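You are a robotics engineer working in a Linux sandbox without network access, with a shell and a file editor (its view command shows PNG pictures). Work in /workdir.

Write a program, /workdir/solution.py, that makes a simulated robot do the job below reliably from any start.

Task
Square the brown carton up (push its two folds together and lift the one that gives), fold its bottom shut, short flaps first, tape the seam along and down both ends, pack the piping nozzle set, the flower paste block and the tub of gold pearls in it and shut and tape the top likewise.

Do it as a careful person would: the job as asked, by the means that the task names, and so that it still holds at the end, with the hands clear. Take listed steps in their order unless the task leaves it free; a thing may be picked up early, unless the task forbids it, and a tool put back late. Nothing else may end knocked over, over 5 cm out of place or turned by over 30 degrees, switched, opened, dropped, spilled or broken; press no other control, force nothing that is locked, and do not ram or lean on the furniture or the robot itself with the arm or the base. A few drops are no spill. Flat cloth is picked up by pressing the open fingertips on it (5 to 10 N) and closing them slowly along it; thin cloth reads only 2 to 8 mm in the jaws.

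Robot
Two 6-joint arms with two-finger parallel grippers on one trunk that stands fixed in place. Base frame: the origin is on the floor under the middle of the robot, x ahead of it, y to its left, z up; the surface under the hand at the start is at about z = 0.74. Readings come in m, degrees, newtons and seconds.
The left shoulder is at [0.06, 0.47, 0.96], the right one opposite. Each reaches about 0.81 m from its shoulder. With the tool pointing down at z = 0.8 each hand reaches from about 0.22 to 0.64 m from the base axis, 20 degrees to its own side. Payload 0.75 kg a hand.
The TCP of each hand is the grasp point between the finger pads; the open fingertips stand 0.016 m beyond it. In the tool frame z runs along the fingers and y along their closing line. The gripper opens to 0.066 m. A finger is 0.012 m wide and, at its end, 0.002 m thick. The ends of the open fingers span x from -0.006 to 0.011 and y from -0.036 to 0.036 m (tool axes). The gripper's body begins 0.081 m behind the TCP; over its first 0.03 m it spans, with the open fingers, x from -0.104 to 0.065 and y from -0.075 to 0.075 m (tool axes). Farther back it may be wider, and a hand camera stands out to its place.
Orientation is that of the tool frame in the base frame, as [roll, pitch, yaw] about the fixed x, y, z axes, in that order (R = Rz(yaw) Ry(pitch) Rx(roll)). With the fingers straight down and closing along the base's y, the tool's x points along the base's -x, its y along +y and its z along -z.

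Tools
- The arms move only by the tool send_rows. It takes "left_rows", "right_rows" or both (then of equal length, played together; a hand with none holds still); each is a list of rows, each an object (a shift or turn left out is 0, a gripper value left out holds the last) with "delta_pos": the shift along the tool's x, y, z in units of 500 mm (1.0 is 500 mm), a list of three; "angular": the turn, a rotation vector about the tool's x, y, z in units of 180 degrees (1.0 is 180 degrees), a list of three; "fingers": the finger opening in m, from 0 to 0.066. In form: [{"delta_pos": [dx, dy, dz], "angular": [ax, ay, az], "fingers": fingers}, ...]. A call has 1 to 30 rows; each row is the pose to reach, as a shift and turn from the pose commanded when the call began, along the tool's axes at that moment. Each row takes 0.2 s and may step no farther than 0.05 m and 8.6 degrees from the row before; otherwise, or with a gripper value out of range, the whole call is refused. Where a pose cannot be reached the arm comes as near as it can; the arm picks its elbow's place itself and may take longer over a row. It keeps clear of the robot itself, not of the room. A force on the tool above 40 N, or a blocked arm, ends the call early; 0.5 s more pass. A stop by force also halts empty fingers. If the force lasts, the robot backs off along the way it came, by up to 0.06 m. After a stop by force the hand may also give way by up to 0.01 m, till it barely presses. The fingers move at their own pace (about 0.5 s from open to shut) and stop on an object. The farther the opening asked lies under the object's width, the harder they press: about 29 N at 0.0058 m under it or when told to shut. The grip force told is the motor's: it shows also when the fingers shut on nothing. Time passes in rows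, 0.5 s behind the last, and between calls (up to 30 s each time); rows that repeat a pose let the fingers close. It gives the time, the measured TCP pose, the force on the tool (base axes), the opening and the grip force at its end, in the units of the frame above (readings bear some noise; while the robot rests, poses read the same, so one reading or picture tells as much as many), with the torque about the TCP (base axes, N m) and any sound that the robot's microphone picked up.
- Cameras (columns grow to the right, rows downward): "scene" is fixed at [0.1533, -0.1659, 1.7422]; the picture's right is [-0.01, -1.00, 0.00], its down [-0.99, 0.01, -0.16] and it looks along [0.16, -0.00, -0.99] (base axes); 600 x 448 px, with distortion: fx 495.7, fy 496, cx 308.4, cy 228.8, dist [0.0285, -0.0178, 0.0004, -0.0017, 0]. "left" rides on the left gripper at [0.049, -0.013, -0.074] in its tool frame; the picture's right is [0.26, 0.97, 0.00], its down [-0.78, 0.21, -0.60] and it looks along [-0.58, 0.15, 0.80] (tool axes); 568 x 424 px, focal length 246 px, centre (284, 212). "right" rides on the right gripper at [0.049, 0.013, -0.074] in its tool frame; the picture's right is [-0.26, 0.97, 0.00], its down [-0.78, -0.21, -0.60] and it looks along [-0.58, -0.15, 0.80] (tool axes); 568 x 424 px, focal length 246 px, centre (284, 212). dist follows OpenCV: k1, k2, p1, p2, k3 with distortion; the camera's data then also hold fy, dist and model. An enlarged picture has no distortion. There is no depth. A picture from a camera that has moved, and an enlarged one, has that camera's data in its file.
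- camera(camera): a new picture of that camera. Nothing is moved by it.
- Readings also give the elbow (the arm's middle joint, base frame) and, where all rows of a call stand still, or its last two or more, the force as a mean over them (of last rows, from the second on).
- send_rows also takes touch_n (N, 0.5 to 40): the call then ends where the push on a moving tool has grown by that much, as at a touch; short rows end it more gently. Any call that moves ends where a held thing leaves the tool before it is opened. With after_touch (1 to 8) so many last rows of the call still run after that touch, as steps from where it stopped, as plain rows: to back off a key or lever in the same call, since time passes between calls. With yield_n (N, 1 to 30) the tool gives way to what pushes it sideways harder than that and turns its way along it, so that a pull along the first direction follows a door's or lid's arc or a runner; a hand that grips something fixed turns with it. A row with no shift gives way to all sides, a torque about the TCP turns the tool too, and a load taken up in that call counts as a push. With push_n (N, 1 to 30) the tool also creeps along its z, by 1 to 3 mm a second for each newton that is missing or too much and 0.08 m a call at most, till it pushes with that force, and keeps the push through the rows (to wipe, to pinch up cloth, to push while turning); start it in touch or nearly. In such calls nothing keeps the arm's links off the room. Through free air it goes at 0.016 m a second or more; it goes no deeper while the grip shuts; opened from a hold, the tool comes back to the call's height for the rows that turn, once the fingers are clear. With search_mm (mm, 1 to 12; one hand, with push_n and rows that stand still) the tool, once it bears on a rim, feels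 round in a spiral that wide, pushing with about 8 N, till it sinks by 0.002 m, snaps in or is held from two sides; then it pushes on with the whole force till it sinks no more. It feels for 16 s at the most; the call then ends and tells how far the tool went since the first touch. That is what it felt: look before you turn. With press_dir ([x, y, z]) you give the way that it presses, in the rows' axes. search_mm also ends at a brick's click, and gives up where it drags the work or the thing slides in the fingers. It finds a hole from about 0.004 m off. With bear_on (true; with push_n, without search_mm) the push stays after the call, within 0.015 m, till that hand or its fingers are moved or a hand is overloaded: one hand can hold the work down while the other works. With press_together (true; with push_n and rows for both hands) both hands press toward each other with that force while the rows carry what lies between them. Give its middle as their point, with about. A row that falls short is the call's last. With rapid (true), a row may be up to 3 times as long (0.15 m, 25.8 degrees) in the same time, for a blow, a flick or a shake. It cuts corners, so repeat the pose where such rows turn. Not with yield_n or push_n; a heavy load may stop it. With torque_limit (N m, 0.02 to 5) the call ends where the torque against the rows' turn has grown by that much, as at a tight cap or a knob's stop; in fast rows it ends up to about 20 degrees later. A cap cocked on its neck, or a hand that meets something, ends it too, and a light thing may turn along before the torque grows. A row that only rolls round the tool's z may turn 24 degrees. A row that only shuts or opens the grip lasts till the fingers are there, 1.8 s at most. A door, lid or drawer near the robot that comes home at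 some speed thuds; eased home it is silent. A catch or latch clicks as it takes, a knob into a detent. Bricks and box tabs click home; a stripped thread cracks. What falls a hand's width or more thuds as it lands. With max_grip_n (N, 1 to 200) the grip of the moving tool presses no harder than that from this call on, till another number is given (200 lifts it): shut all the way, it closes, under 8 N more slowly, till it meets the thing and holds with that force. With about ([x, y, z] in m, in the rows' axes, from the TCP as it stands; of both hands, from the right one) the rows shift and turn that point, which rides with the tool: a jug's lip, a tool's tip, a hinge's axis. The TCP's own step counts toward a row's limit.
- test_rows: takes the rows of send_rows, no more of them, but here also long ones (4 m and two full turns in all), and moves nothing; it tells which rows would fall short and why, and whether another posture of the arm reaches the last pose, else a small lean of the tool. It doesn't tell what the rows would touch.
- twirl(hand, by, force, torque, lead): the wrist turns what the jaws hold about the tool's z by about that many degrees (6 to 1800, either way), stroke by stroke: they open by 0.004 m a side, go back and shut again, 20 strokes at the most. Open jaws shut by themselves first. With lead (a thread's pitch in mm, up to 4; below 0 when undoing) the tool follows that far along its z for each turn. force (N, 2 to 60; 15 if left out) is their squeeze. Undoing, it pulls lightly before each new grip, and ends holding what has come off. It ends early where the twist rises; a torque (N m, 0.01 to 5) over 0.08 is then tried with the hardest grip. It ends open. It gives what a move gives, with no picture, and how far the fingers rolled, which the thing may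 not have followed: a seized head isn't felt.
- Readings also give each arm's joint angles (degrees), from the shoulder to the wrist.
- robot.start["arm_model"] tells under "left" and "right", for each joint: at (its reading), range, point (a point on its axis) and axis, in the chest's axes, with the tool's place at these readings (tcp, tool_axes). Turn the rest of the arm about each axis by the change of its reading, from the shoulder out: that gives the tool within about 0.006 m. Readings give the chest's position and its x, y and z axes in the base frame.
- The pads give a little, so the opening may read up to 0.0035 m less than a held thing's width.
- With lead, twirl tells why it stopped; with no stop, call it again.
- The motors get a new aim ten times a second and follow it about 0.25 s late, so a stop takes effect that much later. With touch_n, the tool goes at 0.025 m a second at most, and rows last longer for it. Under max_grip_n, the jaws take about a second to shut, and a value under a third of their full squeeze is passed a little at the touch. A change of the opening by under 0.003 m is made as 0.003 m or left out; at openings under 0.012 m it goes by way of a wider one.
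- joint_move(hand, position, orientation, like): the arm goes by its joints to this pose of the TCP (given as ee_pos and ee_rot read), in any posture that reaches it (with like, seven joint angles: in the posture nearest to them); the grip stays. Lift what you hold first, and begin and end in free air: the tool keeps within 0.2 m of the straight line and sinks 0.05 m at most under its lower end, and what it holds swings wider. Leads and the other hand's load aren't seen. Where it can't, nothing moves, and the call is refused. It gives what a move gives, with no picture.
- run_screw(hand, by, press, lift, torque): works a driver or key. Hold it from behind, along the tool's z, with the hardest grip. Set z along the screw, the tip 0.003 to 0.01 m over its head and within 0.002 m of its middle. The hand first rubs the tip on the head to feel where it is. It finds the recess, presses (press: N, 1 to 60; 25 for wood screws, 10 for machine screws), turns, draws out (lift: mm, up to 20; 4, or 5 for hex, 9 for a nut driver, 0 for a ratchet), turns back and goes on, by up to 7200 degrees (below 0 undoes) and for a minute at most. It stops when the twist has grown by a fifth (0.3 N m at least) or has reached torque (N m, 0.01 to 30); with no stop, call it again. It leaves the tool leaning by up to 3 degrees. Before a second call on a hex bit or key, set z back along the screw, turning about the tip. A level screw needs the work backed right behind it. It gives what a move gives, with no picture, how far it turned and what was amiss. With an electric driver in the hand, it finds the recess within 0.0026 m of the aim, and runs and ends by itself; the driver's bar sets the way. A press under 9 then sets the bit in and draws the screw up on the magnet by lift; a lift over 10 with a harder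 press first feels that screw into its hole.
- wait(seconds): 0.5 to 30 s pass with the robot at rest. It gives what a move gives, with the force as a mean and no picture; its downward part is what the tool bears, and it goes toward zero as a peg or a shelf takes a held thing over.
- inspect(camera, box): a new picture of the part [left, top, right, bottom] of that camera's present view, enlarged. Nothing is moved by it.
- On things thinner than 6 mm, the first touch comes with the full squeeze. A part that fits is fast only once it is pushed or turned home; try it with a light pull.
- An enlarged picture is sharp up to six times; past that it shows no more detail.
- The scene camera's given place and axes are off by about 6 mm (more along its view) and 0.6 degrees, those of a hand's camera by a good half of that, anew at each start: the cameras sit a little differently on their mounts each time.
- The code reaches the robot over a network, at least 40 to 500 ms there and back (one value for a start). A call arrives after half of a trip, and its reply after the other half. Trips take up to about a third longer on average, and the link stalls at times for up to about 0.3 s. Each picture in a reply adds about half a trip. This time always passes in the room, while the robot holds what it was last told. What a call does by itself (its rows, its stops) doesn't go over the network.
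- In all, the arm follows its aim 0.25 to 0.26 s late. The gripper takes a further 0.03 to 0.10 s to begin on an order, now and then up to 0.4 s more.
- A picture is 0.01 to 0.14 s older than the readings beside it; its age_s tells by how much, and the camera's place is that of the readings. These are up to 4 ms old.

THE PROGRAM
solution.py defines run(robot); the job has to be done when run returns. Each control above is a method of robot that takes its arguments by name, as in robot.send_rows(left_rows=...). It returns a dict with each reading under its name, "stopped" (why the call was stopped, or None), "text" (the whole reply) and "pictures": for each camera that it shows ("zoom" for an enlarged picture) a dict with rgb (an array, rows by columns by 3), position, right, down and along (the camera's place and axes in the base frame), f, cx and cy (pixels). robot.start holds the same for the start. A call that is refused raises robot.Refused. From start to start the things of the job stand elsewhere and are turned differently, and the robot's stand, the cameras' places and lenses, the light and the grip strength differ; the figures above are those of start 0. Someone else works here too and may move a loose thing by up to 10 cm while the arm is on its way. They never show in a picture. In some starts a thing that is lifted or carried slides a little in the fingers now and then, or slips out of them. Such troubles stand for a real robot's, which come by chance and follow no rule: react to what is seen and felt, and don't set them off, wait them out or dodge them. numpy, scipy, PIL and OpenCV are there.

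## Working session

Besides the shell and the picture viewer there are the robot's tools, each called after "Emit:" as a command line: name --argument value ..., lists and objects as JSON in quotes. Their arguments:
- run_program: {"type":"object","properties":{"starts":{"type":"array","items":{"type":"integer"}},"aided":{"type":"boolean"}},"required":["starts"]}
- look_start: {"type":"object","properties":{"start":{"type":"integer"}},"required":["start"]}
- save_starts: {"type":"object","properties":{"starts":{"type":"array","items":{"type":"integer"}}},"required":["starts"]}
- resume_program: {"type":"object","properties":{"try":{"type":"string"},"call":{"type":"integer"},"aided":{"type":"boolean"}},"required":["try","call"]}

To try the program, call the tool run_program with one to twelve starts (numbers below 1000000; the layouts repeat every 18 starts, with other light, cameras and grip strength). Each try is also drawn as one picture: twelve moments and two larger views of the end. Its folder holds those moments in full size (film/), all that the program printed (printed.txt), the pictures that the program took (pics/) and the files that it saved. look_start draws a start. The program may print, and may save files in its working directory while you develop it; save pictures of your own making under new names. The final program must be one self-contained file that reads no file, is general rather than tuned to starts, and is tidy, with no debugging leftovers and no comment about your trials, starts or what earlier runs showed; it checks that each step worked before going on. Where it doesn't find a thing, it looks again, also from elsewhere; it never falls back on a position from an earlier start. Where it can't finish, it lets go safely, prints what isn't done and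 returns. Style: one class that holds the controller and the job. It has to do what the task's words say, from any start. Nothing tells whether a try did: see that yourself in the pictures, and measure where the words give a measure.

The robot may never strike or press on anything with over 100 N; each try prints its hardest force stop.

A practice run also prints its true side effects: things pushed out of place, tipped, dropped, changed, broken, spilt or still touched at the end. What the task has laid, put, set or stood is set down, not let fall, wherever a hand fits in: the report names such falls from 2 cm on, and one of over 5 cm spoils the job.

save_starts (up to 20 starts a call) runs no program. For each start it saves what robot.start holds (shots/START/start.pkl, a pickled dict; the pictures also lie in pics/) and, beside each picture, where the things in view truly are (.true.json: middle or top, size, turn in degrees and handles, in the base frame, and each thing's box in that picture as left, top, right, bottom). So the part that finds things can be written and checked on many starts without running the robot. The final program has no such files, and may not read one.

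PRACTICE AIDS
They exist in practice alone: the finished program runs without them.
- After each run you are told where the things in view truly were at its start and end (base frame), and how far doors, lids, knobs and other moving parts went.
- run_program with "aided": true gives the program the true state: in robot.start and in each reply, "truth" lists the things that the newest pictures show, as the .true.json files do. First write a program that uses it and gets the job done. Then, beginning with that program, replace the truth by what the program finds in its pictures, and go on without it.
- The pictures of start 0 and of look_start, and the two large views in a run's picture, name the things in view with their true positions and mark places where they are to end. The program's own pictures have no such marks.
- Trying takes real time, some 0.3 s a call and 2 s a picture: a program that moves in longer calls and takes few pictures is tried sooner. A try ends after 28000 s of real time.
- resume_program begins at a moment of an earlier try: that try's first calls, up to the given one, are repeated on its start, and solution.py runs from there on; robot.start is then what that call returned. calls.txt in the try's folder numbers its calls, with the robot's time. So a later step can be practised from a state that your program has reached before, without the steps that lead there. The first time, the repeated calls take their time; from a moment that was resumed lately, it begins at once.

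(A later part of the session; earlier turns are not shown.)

```bash
cd /workdir && wc -l src/*.py && cat src/g_flaps.py
```

```text
   200 src/a_geom.py
   105 src/b_things.py
   237 src/b_vision.py
    72 src/b_w_calib.py
   205 src/b_x_match.py
   267 src/c_ctrl.py
    96 src/d_survey.py
    97 src/e_items.py
   139 src/f_square.py
   143 src/g_flaps.py
   233 src/h_tape.py
    71 src/i_turn.py
    63 src/j_job.py
     4 src/z_run.py
  1932 total

    # ------------------------------------------------------------ the flaps

    def check_pinch(self, hand):
        self.check_grip(hand, 0.0008, 0.012, "the flap")

    def pinch_pose(self, box, pinch, angle, radius=0.056, fingers=None):
        """A hand astride a flap that stands at this angle."""
        out, side = box.hinge(pinch.flap)[1], box.v if pinch.flap == LEFT else box.u
        R = axes((out * sind(angle) - Z * cosd(angle)) * cosd(pinch.lean) - side * sind(pinch.lean), np.sign(pinch.lean) * side)
        return Goal(box.on_flap(pinch.flap, angle, radius, pinch.along + (radius - 0.056) * tand(pinch.lean)), R, fingers)

    def pinch(self, *pinches):
        def hands(radius, fingers):
            return {pinch.hand: self.pinch_pose(self.box, pinch, self.box.flaps[pinch.flap], radius, fingers) for pinch in pinches}

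        self.go(**hands(0.135, 0.062), by_joints=True)
        self.confirm_carton()
        self.go(**hands(0.056, None), step=0.02)
        self.move(**hands(0.056, 0.0), rest=3)
        for pinch in pinches:
            self.check_pinch(pinch.hand)

    def hold_flap(self, pinch):
        """Holds the carton by a long flap, which it bends out of the short flaps' way."""
        self.pinch(pinch)
        self.go(**{pinch.hand: self.pinch_pose(self.box, pinch, -6)}, step=0.012, turn=5)

    def let_go(self, *hands):
        """Opens pinches and draws the hands off the flaps."""
        self.move(**{h: self.want[h]._replace(fingers=0.045) for h in hands}, rest=3)
        self.go(**{h: shifted(self.want[h], -0.075 * self.want[h].R[:, 2]) for h in hands}, step=0.025)

    def view_carton(self, *hands):
        """Takes these hands out of the view, each to its own side of the carton, and finds the carton anew."""
        self.go(**{h: Goal(vec(0.26 if h == "left" else 0.34, self.box.centre[1] + 0.29 * SIDE[h], 1.07), axes(-Z, -X - SIDE[h] * Y))
                   for h in hands}, by_joints=True)
        self.box = self.find_carton(self.box)
        return self.box

    def start_fold(self):
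        """Bends the left short flap in by a pinch, which keeps the limp tube from shearing."""
        box = self.view_carton(*HANDS)
        self.pinch(BEND_LEFT)
        self.go(right=[self.pinch_pose(box, BEND_LEFT, angle) for angle in (15, 30, 45, 55)], step=0.012, turn=5, rest=2)
        self.go(right=[self.pinch_pose(box, BEND_LEFT, angle) for angle in (40, 22)], step=0.015)
        self.let_go("right")
        self.box = box.folded(LEFT, 22)

    def press_flap(self, hand, box, flap, end, finger):
        """Pushes a flap down as fast as it follows, while the other hand keeps the carton in its place.
        finger(angle, off) is the pushing hand's goal. Returns the carton and the angle reached."""
        holder = "left" if hand == "right" else "right"
        (hinge, out), held, angle = box.hinge(flap), self.pose(holder)[0], box.flaps[flap]
        self.go(**{hand: [finger(angle, 0.02), finger(angle, 0.006)]}, step=0.015)
        angles, stance, brace = [], self.want[holder], ZERO
        while True:
            drift, lead = level(self.pose(holder)[0] - held), self.want[hand].p - self.pose(hand)[0]
            arm = self.tip(hand) - hinge - drift
            radius = max(0.01, np.hypot(arm @ out, arm[2]))
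            angles.append(90 + wrap(np.degrees(np.arctan2(-arm @ out, arm[2]) + np.arcsin(0.0045 / radius)) - 90))
            self.trace(angles[-1], radius, drift @ out, lead)
            stalled = np.linalg.norm(lead) > 0.02 and angles[-1] < max(angles[:-2], default=-90) + 4
            if angles[-1] > end - 1 or stalled or np.linalg.norm(self.now[hand + "_contact_force"]) > 30 or len(angles) > 20:
                return box._replace(centre=box.centre + drift), angles[-1]
            aim, pace = min(angles[-1] + 16, end + 3), np.clip(angles[-1] - angles[-2:][0], 0, 16)
            fade = max(0, cosd(angles[-1] + pace) / cosd(angles[-1])) if 25 < angles[-1] < 80 else 1
            lead, brace = lead - (1 - fade) * level(lead), fade * (brace - 0.5 * drift)
            self.go(**{hand: shifted(finger(aim, 0.0045), 0.5 * drift + lead * min(1.0, 0.045 / (np.linalg.norm(lead) + 1e-9))),
                       holder: shifted(stance, brace)}, step=0.012)

    def fold_short(self, flap):
        """While the other hand holds a long flap, pokes a short flap well past shut, so that it stays down."""
        hand, holder = ("left", "right") if flap == LEFT else ("right", "left")
        box = self.view_carton(hand)
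        s, out, holding = -SIDE[hand], box.hinge(flap)[1], self.want[holder]

        def poke(angle, off):
            radius, along, tilt, lean = (np.interp(angle, (30, 75, 115, 150), column) for column in (
                (0.06, 0.058, 0.048, 0.043), (0.048, 0.04, 0.025, 0.025), (18, 20, 10, -3), (32, 18, 14, 14)))
            R = axes(-Z - out * tand(tilt) + s * box.v * tand(lean), -s * box.v)
            return tip_goal(box.on_flap(flap, angle, radius, s * along, off), R, 0.0)

        self.go(**{hand: shifted(poke(box.flaps[flap], 0.03), 0.04 * Z)}, by_joints=True)
        angle = self.press_flap(hand, box, flap, 152, poke)[1]
        self.box = box.folded(flap, max(0.0, 0.62 * angle - 4))
        self.expect(angle > 120, "a short flap does not go in")
        self.call("wait", seconds=15)
        self.go(**{hand: [poke(angle - 30, 0.0045), poke(80, 0.006), shifted(poke(80, 0.006), 0.08 * Z)], holder: holding}, step=0.02)
        self.check_pinch(holder)

    def fold_long(self):
        """The right hand pushes the front flap down and holds it, the left the back flap; it stays astride the seam."""
        def pusher(flap, R, radii, alongs):
            """The finger draws back as the flap goes down, so that the other one passes outside the wall."""
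            finger = TIP + 0.0335 * Y * np.sign(R[:, 1] @ box.v)
            return lambda angle, off: tip_goal(
                box.on_flap(flap, angle, np.interp(angle, (35, 60), radii), np.interp(angle, (35, 80), alongs), off), R, OPEN, at=finger)

        box, holding = self.view_carton("right"), self.want["left"]
        if box.centre[2] == ON_BOTTOM:
            # The contents keep the short flaps from being bent well past shut, so a fingertip holds the left one down.
            astride = tip_goal(box.at(0.065, HALF_WIDTH + CARD - 0.0105, 0.049), leaning(box.u, 33, box.u), 0.025)
            self.grip("left", astride.fingers)
            self.go(left=[shifted(astride, 0.03 * Z), astride], step=0.01)
        front = pusher(FRONT, axes(-Z + box.v * tand(17) + box.u * tand(12), box.u), (0.06, 0.05), (0.025, -0.02))
        self.go(right=shifted(front(box.flaps[FRONT], 0.03), 0.05 * Z), by_joints=True)
        box, angle = self.press_flap("right", box, FRONT, 90, front)
        self.box = box.folded(FRONT, max(0.0, 0.6 * angle - 9))
        self.expect(angle > 80, "the front flap does not go down")
        self.go(holding._replace(fingers=OPEN), shifted(self.want["right"], 0.008 * box.v), step=0.015, rest=2)
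        box, angle = self.press_flap("left", box, BACK, 90, pusher(BACK, axes(-Z - box.u * tand(30), box.u), (0.052, 0.047), (0.05, 0.05)))
        self.box = self.box.folded(BACK, max(0.0, 0.6 * angle - 9))._replace(centre=box.centre)
        self.expect(angle > 80, "the back flap does not go down")
        self.go(right=[shifted(Goal(*self.pose("right")), by) for by in (0.05 * Z - 0.01 * box.v, 0.12 * (Z - box.u) - 0.05 * box.v)])
        self.box = box._replace(flaps=(90,) * 4)

    def press_shut(self):
        """Brings the left hand down astride the seam, on long flaps that have been folded before."""
        hold = self.hold_down(self.box, False)
        self.go(left=shifted(hold._replace(force=ZERO), 0.08 * Z), by_joints=True)
        self.go(left=[shifted(hold._replace(force=ZERO), 0.015 * Z), hold], step=0.01, rest=1)
        self.expect(self.pose("left")[0][2] < hold.p[2] + 0.012, "the long flaps do not go down")
        self.box = self.box._replace(flaps=(90,) * 4)

    def shut(self):
        """Folds the upper flaps in, the short ones first; the left hand stays on them."""
        self.view_carton(*HANDS)
        if min(self.box.flaps) > 40:
            return self.press_shut()
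        left_open = self.box.flaps[LEFT] < 70
        if left_open:
            self.hold_flap(HOLD_FRONT)
            self.fold_short(LEFT)
            self.view_carton("left")
        self.hold_flap(HOLD_BACK)
        if left_open:
            self.let_go("right")
        if self.box.flaps[RIGHT] < 70:
            self.fold_short(RIGHT)
        self.fold_long()
        self.view_carton("right")
        self.go(left=self.hold_down(self.box, False)._replace(p=self.pose("left")[0]), step=0.01)
```

```bash
cd /workdir && cat src/h_tape.py
```

```text
    # ------------------------------------------------------------ the tape

    def take_handle(self, slant):
        """Grips the handle of the gun. Returns the hand's goal on it."""
        gun = self.hover("right", GUN, lambda place: shifted(gun_grasp(place, slant), 0.1 * Z)._replace(fingers=OPEN))
        hold = gun_grasp(gun, slant)
        self.go(right=[shifted(hold, 0.045 * Z)._replace(fingers=0.05), hold], step=0.015)
        self.grip("right", 0.0)
        self.check_handle()
        if self.home is None:
            self.home = gun
        return hold

    def check_handle(self):
        self.check_grip("right", 0.017, 0.029, "the tape gun's handle")

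    def leave_handle(self, place):
        self.load["right"], self.way_down, self.places[GUN] = (0.0, ZERO), None, place
        self.grip("right", OPEN)
        self.go(right=Goal(self.want["right"].p + 0.1 * Z, self.want["right"].R))

    def drag_gun(self, to):
        """Slides the gun over the table by its handle."""
        self.take_handle(None)
        gun = self.places[GUN]
        self.go(right=[gun_grasp(gun + k * (to - gun), None) for k in (0.25, 0.5, 0.75, 1)], step=0.012, turn=4, rest=1)
        self.check_handle()
        self.leave_handle(to)

    def ready_gun(self):
        """Sees to it that the gun lies clear of the carton's place and where the hand can lift it."""
        gun = self.places[GUN]
        to = vec(np.clip(gun[0], 0.455, 0.55), np.clip(gun[1], -0.58, -0.42), 0)
        while True:
            to[2] = bearing(outward("right", vec(*to[:2], 0))) + 22
            if leaflet_gap(self.places[LEAFLET], vec(*to[:2], GUN_LEVEL) + GUN_BODY @ spin(Z, to[2]).T) > 0.015:
                break
            to[1] -= 0.01
        if np.linalg.norm((to - gun)[:2]) > 0.015 or not -7 < gun[2] - to[2] < 20:
            self.drag_gun(to)

    def return_gun(self):
        """Leaves the gun where it was first taken."""
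        for _ in range(3):
            off = self.hover("right", GUN, lambda place: shifted(gun_grasp(place, None), 0.1 * Z)._replace(fingers=OPEN)) - self.home
            if np.linalg.norm(off[:2]) < 0.015 and abs(off[2]) < 8:
                return
            self.drag_gun(self.home)
        raise Setback("the tape gun does not get back to its place")

    def take_gun(self):
        """Lifts the gun. Returns its place and axes in the tool's."""
        self.ready_gun()
        hold, gun = self.take_handle(35), self.places[GUN]
        held = hold.R.T @ (vec(*gun[:2], GUN_LEVEL) - hold.p), hold.R.T @ spin(Z, gun[2])
        self.load["right"] = GUN_LOAD
        self.way_down = [{"right": shifted(hold, by)} for by in (0.24 * Z - 0.04 * X, 0.03 * Z, -0.004 * Z)]
        self.go(right=shifted(hold, 0.025 * Z), step=0.008, rest=2)
        self.check_handle()
        self.go(**self.way_down[0], step=0.02)
        self.check_handle()
        return held

    def gauge_gun(self, held, upright=False):
        """How the gun sits in the jaws now: by the hand's camera or, while it is upright, by the scene's."""
        p, R = self.pose("right")
        place, turn = p + R @ held[0], R @ held[1]
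        if upright:
            found = fit_held(self.look("scene", place, 0.14), upright_pattern(), place, turn, vec(0.03, 0.08, 0.01, 0.003, 0.003, 0.008))
        else:
            found = fit_held(self.look("right"), held_pattern(), place, turn, vec(0.03, 0.09, 0.05, 0.007, 0.002, 0.006))
        self.note_gun(held, (R.T @ (found[0] - p), R.T @ found[1]), found[2])
        return (R.T @ (found[0] - p), R.T @ found[1]) if found[2] > 1.5 else held

    def put_gun(self, held):
        def over(held, up):
            R = spin(Z, gun[2]) @ held[1].T
            return Goal(vec(*gun[:2], GUN_LEVEL + up) - R @ held[0], R)

        gun = self.places[GUN]
        self.go(right=shifted(over(held, 0.22), -0.04 * X), by_joints=True)
        self.go(right=over(held, 0.07), step=0.02)
        down = over(self.gauge_gun(held), 0)
        self.go(right=[shifted(down, 0.02 * Z), down, down._replace(force=-GUN_LOAD[0] * Z, at=GUN_LOAD[1])], step=0.009, rest=1)
        self.want["right"] = down
        self.leave_handle(gun)

    def hold_down(self, box, beside):
        """The left hand's press on the shut flaps: astride the seam, or beside it on the back flap."""
        if beside:
            return tip_goal(box.at(0.05, 0.056, 0.0545), axes(-Z - box.v * tand(38) - box.u * tand(20), box.u), 0.0, -14 * Z)
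        return tip_goal(box.at(0.05, 0, 0.0545), axes(-Z - box.u * tand(30), box.u), OPEN, -14 * Z)

    def roller_goal(self, seat, along, up, tilt, push=0.0, press=0.0):
        """The hand's goal that has the gun's roller over the seam's line; seat: the roller's place and the gun's axes in the tool's."""
        box = self.box
        nose, back = box.u * sind(tilt) - Z * cosd(tilt), -box.u * cosd(tilt) - Z * sind(tilt)
        R = np.column_stack([nose, back, np.cross(nose, back)]) @ seat[1].T
        return tip_goal(box.at(along, 0, up), R, None, push * box.u - press * Z, seat[0])

    def sight_roll(self, held):
        """Corrects the gun's place in the hand by where the scene's camera sees its roll, while the roller is on the flaps."""
        p, R = self.pose("right")
        place, turn = p + R @ held[0], R @ held[1]
        start = place + (self.box.centre[2] + ROLLING - (place + turn @ ROLLER)[2]) * Z
        view = self.look("scene", start, 0.12)
        seen, seen_turn, quality = fit_held(view, roll_pattern(unit((view.p - start) @ turn)), start, turn,
                                            vec(0.015, 0.015, 0.015, 0.008, 0.008, 0.012))
        off = level(seen + seen_turn @ ROLLER - place - turn @ ROLLER)
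        self.note_roll(off, quality)
        return (held[0] + off @ R, held[1]) if quality > 0.8 and np.linalg.norm(off) < 0.035 else held

    def run_tape(self, held):
        """Rolls tape up the right wall, along the seam and down the left wall, and cuts it there."""
        def seat():
            """A push on a wall twists the handle in the jaws, and spreads them."""
            R = held[1] @ spin(Z, sense * np.clip(4500 * (self.opening("right") - shut), 0, 10))
            return held[0] + held[1] @ GUN_GRIP + R @ (ROLLER - GUN_GRIP), R

        def roller(*where):
            return shifted(self.roller_goal(seat(), *where), aside * box.v)

        def roll(*where, step=0.007, turn=5):
            """Steers for the seam. Returns where the roller has got to, along it and above the carton's middle."""
            nonlocal aside
            self.go(right=roller(*where), step=step, turn=turn)
            p, R = self.pose("right")
            along, across, up = np.array([box.u, box.v, Z]) @ (p + R @ seat()[0] - box.centre)
            aside = np.clip(aside - 0.3 * across, -0.012, 0.012)
            self.gunshow(where, box, seat())
            return along, up

        def touch(along, up, tilt, way):
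            """Feels along a way for the carton. Returns how far that was."""
            return self.feel(way, 0.06, right=roller(along, up, tilt))["right"]

        box, wall, top = self.box, HALF_LENGTH + CARD + 0.012, ROLLING
        sense, shut, aside = 0, self.opening("right"), 0.0
        self.go(right=roller(-0.14, 0.085, 24), by_joints=True, turn=6, rest=1)
        self.check_handle()
        held = self.gauge_gun(self.gauge_gun(held), upright=True)
        shut = self.opening("right")
        lean = next((tilt for tilt in (30, 26, 22, 18) if stretch("right", *roller(-wall - 0.01, 0.05, tilt)[:2]) < 0.57), 15)
        self.go(right=[roller(-wall - 0.022, 0.04, lean - 2), roller(-wall - 0.02, 0.004, lean)], step=0.015)

        first, sense = touch(-wall - 0.016, 0.004, lean, box.u) - wall - 0.016, 1
        for push in (3, 4.5, 5.5):
            along, up = roll(first, 0.004, lean, push)
        climb = [along]
        for aim in np.arange(0.018, top + 0.04, 0.008):
            along, up = roll(first, aim, lean, 5.5 if up < top - 0.034 else 3.5)
            if along > np.median(climb) + 0.011:
                break
            climb.append(along)
        else:
            raise Setback("the roller does not get over the edge")
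        along, sense = np.clip(along, np.median(climb) + 0.03, np.median(climb) + 0.04), 0
        up = max(up, top + 0.008)
        top = up - touch(along, up, lean - 2, -Z)
        along, top = roll(along + 0.002, top, lean - 3, 1.5, 5)
        self.expect(top > LONG_HINGE - 0.004, "the roller slid off the edge")
        along, top = roll(along + 0.004, top, lean - 6, 2, 8)
        along, top = roll(-0.04, top, 8, 1.5, 8)
        roll(-0.04, top, 8, 0, 8)

        beside = self.hold_down(box, True)
        self.go(left=[Goal(self.want["left"].p + 0.02 * Z, self.want["left"].R), shifted(beside._replace(force=ZERO), 0.025 * Z)], step=0.02)
        self.go(left=beside, step=0.01)
        for along, tilt in ((-0.025, -12), (-0.012, -34), (0, -55)):
            top = roll(along, top, tilt, 0.5, 7.5)[1]
        held = self.sight_roll(held)
        for along in (0.025, 0.045, 0.065):
            top = roll(along, top, -55, 0.5, 7)[1]
        for aim in np.r_[0.08, np.arange(0.092, 0.165, 0.006)]:
            along, up = roll(aim, top - np.clip(aim - 0.112, 0, 0.016), -55, 0, 5.5)
            if up < top - 0.013:
                break
        else:
            raise Setback("the roller does not get over the far edge")

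        along = roll(along, top - 0.024, -55)[0]
        last, sense = along - touch(along, top - 0.024, -55, -box.u), -1
        roll(last, top - 0.026, -55, -3)
        aside += 0.004
        for down in (0.026, 0.036, 0.046, 0.056, 0.066):
            roll(last, top - down, -55, -np.interp(self.opening("right") - shut, (0.001, 0.0025), (4.5, 3)))
        self.heard = ""
        for tilt in (-45, -38, -31, -24):
            roll(last, top - 0.066, tilt, -4, turn=3)
            if "snap" in self.heard:
                break
        sense = 0
        self.go(right=[roller(0.145, 0.01, -30), roller(0.15, 0.1, -25), roller(0.05, 0.15, -15), roller(-0.1, 0.15, 5)], step=0.022)
        return held

    def check_tape(self):
        """Looks at each end of the carton with a hand's camera."""
        box, bare = self.box, []
        for hand, aside, roll in (("left", 0.0, 25), ("right", -0.06, 230)):
            m = SIDE[hand]
            camera, target = box.at(0.245 * m, aside, 0.17), box.at(0.09 * m, 0, 0.045)
            R = axes(target - camera, axes(target - camera, -Z) @ heading(roll)) @ spin(Y, 17)
            self.go(**{hand: Goal(camera - R @ vec(0.049, 0, -0.074), R, OPEN)}, by_joints=True, rest=1)
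            view = self.look(hand)
            seam = [box.at(m * along, 0, LONG_HINGE + CARD) for along in np.arange(0, 0.1, 0.012)]
            end = [box.at(m * (HALF_LENGTH + CARD), 0, up) for up in (0.042, 0.034, 0.026, 0.018)]
            self.note_tape(hand, tape_contrast(view, np.array(seam), box.v), tape_contrast(view, end[0] - np.outer(np.arange(8) * 0.008, Z), box.v))
            bare.append(np.sum(tape_contrast(view, np.array(seam + end), box.v) < 0.12))
        self.view_carton(*HANDS)
        self.expect(max(bare) < 2, "the tape does not cover the seam and both ends")

    def lift_off(self):
        """Takes the left hand off the shut flaps."""
        if self.want["left"].force.any():
            p, R = self.pose("left")
            self.go(left=[Goal(p + 0.03 * Z, R), Goal(p + 0.08 * Z + 0.03 * self.box.v, R)])
        self.view_carton(*HANDS)

    def tape_seam(self):
        if self.opening("left") < OPEN / 2 or not self.want["left"].force.any():
            self.lift_off()
            self.press_shut()
        self.view_carton("right")
        self.put_gun(self.run_tape(self.take_gun()))
        self.lift_off()
        self.check_tape()

    def seal(self):
        """Shuts the carton's upper end and tapes it."""
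        self.attempt(self.shut, tries=4)
        self.mark("shut")
        self.attempt(self.tape_seam, hands=["right"])
```

```bash
cd /workdir && cat src/i_turn.py src/j_job.py src/z_run.py
```

```text
    # ------------------------------------------------------------ moving the carton

    def on_walls(self, box, height, gap=0.002, force=0.0, tilts=(0, 0), roll=0, fingers=None, swing=0):
        """Both hands' fingertips at this height on the middles of the long walls."""
        return {h: tip_goal(level(box.centre) + height * Z + s * (HALF_WIDTH + CARD + gap) * box.v,
                            spin(Z, swing) @ axes(-s * box.v * cosd(tilt) - Z * sind(tilt), spin(box.v, roll) @ box.u),
                            fingers, -s * force * box.v)
                for (h, s), tilt in zip(SIDE.items(), tilts)}

    def check_between(self):
        span = np.linalg.norm(self.tip("left") - self.tip("right"))
        self.note_span(span)
        self.expect(span > 0.135, "the carton is not between the hands")

    def carry(self, to):
        """Takes the carton, bottom up, between the fingertips and sets it down elsewhere."""
        def hands(box, up, gap, force=0.0):
            return self.on_walls(box._replace(centre=box.at(0.012 + gap / 2, 0, 0)), box.centre[2] + up, gap, force, (42, 58), fingers=0.0, swing=7)

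        box = self.box
        self.go(**hands(box, 0.1, 0.06), by_joints=True)
        self.confirm_carton()
        self.go_through([hands(box, 0.033, 0.04), hands(box, 0.033, 0.012)])
        self.go(**hands(box, 0.033, 0.002, 7), step=0.006)
        self.box = to
        self.go_through([hands(box, 0.048, 0.002, 7), hands(to, 0.048, 0.002, 7), hands(to, 0.031, 0.002, 7)], step=0.012, turn=4)
        self.go_through([hands(to, 0.031, 0.002), hands(to, 0.033, 0.04), hands(to, 0.06, 0.09)], step=0.015)

    def turn_over(self):
        """Lifts the carton between the fingertips, rolls it end over end and stands it on its bottom."""
        grasp, aloft, spot = TABLE + 0.1, TABLE + 0.178, self.spot("turning")
        landed = TABLE + (ON_FLAPS - grasp) + (ON_BOTTOM - TABLE)
        box = self.view_carton(*HANDS)
        if box.centre[2] == ON_BOTTOM:
            return
        for _ in range(2):
            if np.linalg.norm(box.centre - spot.centre) < 0.025 and box.u @ spot.u > cosd(12):
                break
            self.carry(spot)
            box = self.box = self.find_carton(spot)
        self.go(**self.on_walls(box, grasp + 0.01, 0.035, fingers=0.03), step=0.02)
        self.confirm_carton()
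        self.go(**self.on_walls(box, grasp, 0.012), step=0.02)
        self.settle(*HANDS)
        self.go(**self.on_walls(box, grasp, force=8), step=0.006)
        self.check_between()
        self.go(**self.on_walls(box, aloft, force=8), step=0.015)
        self.check_between()
        self.go_through([self.on_walls(box, aloft, force=8, roll=roll) for roll in range(10, 181, 10)], turn=5)
        self.check_between()
        self.box = Carton(level(box.centre) + ON_BOTTOM * Z, box.u)
        self.go(**self.on_walls(box, landed + 0.02, 0.005, 8, (15, 15), 180), step=0.015)
        self.go(**self.on_walls(box, landed - 0.004, 0.005, 8, (15, 15), 180), step=0.006)
        self.go_through([self.on_walls(box, height, gap, 0, (tilt, tilt), 180) for height, gap, tilt in (
            (landed - 0.002, 0.006, 15), (landed + 0.005, 0.04, 20), (landed + 0.15, 0.08, 35))], step=0.018)
        self.view_carton(*HANDS)

    def carry_open(self, to, pinches, angles):
        """Pinches both long flaps, bends them through these angles and carries the open carton by them."""
        def hands(box, angle, up=0.0):
            return {pinch.hand: shifted(self.pinch_pose(box, pinch, angle), up * Z) for pinch in pinches}

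        box = self.view_carton(*HANDS)
        self.pinch(*pinches)
        self.go_through([hands(box, angle) for angle in angles], step=0.012, turn=5)
        self.box = to.folded(FRONT, 0.45 * angles[-1]).folded(BACK, 0.45 * angles[-1])
        self.go_through([hands(box, angles[-1], 0.014), hands(to, angles[-1], 0.014), hands(to, angles[-1])], step=0.014, turn=4)
        for h in HANDS:
            self.check_pinch(h)
        self.let_go(*HANDS)

    # ------------------------------------------------------------ the job

    def depth(self):
        """How far ahead the table is free: the x of the leaflet's foot, behind the carton's right end."""
        x, y, turn = self.places[LEAFLET]
        return x + (-0.2 - y) / tand(turn)

    def spot(self, purpose):
        """Where the carton is to stand, so that the hands and the gun have room between the base and the leaflet."""
        room = np.clip((self.depth() - 0.483) / 0.11, 0, 1)
        x, y, turn, height = {"bottom": (0.325 + 0.012 * room, -0.078, 134 + 3 * room, ON_FLAPS),
                              "turning": (0.34, -0.01, 175, ON_FLAPS),
                              "packing": (0.335, 0.05, 140, ON_BOTTOM),
                              "top": (0.32 + 0.03 * room, -0.11 + 0.035 * room, 125 + 12 * room, ON_BOTTOM)}[purpose]
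        return Carton(vec(max(x, self.depth() - 0.343), y, height), heading(turn), (90 if purpose == "turning" else 0,) * 4)

    def prepare(self):
        """Finds everything, and clears the middle of the table."""
        self.wake()
        self.tube = np.r_[self.attempt(self.calibrate), 2]
        for name in (LEAFLET, GUN, *ITEMS):
            self.attempt(self.seek, name, tries=2)
        self.rest(*HANDS)
        x = max(0.335, self.depth() - 0.315)
        self.parking = [vec(x + dx, y) for dx, y in ((0.18, 0.345), (0.09, 0.345), (0.17, 0.25), (0.0, 0.345), (0.08, 0.25), (0.26, 0.3))]
        for name in (PASTE, NOZZLES, TUB):
            self.attempt(self.park, name, tries=4, hands=["left"])
        self.rest("left")
        self.attempt(self.ready_gun, hands=["right"])

    def seal_bottom(self):
        self.attempt(self.start_fold)
        self.seal()

    def fill(self):
        self.attempt(self.carry_open, self.spot("packing"), (BEND_BACK, BEND_FRONT), (-15, -30, -38, -38, -30))
        self.view_carton(*HANDS)
        for name, side in ((NOZZLES, 1), (PASTE, -1), (TUB, 0)):
            self.attempt(self.pack, name, side, tries=4, hands=["left"])

    def seal_top(self):
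        self.attempt(self.carry_open, self.spot("top"), (HOLD_BACK, HOLD_FRONT), (-15, 0, 8, 0))
        self.seal()

    def steps(self):
        return [("clear the table", self.prepare),
                ("square the carton up", lambda: self.attempt(self.square_up, tries=5)),
                ("shut and tape its bottom", self.seal_bottom),
                ("turn it over", lambda: self.attempt(self.turn_over)),
                ("pack the three things", self.fill),
                ("shut and tape its top", self.seal_top),
                ("put the tape gun back", lambda: self.attempt(self.return_gun, hands=["right"]))]

    def run(self):
        steps = self.steps()
        for done, (_, step) in enumerate(steps):
            try:
                step()
            except Setback as setback:
                print(f"Giving up, as {setback}. Not done: {'; '.join(what for what, _ in steps[done:])}.")
                break
        self.back_off(*HANDS)


def run(robot):
    CartonJob(robot).run()
```

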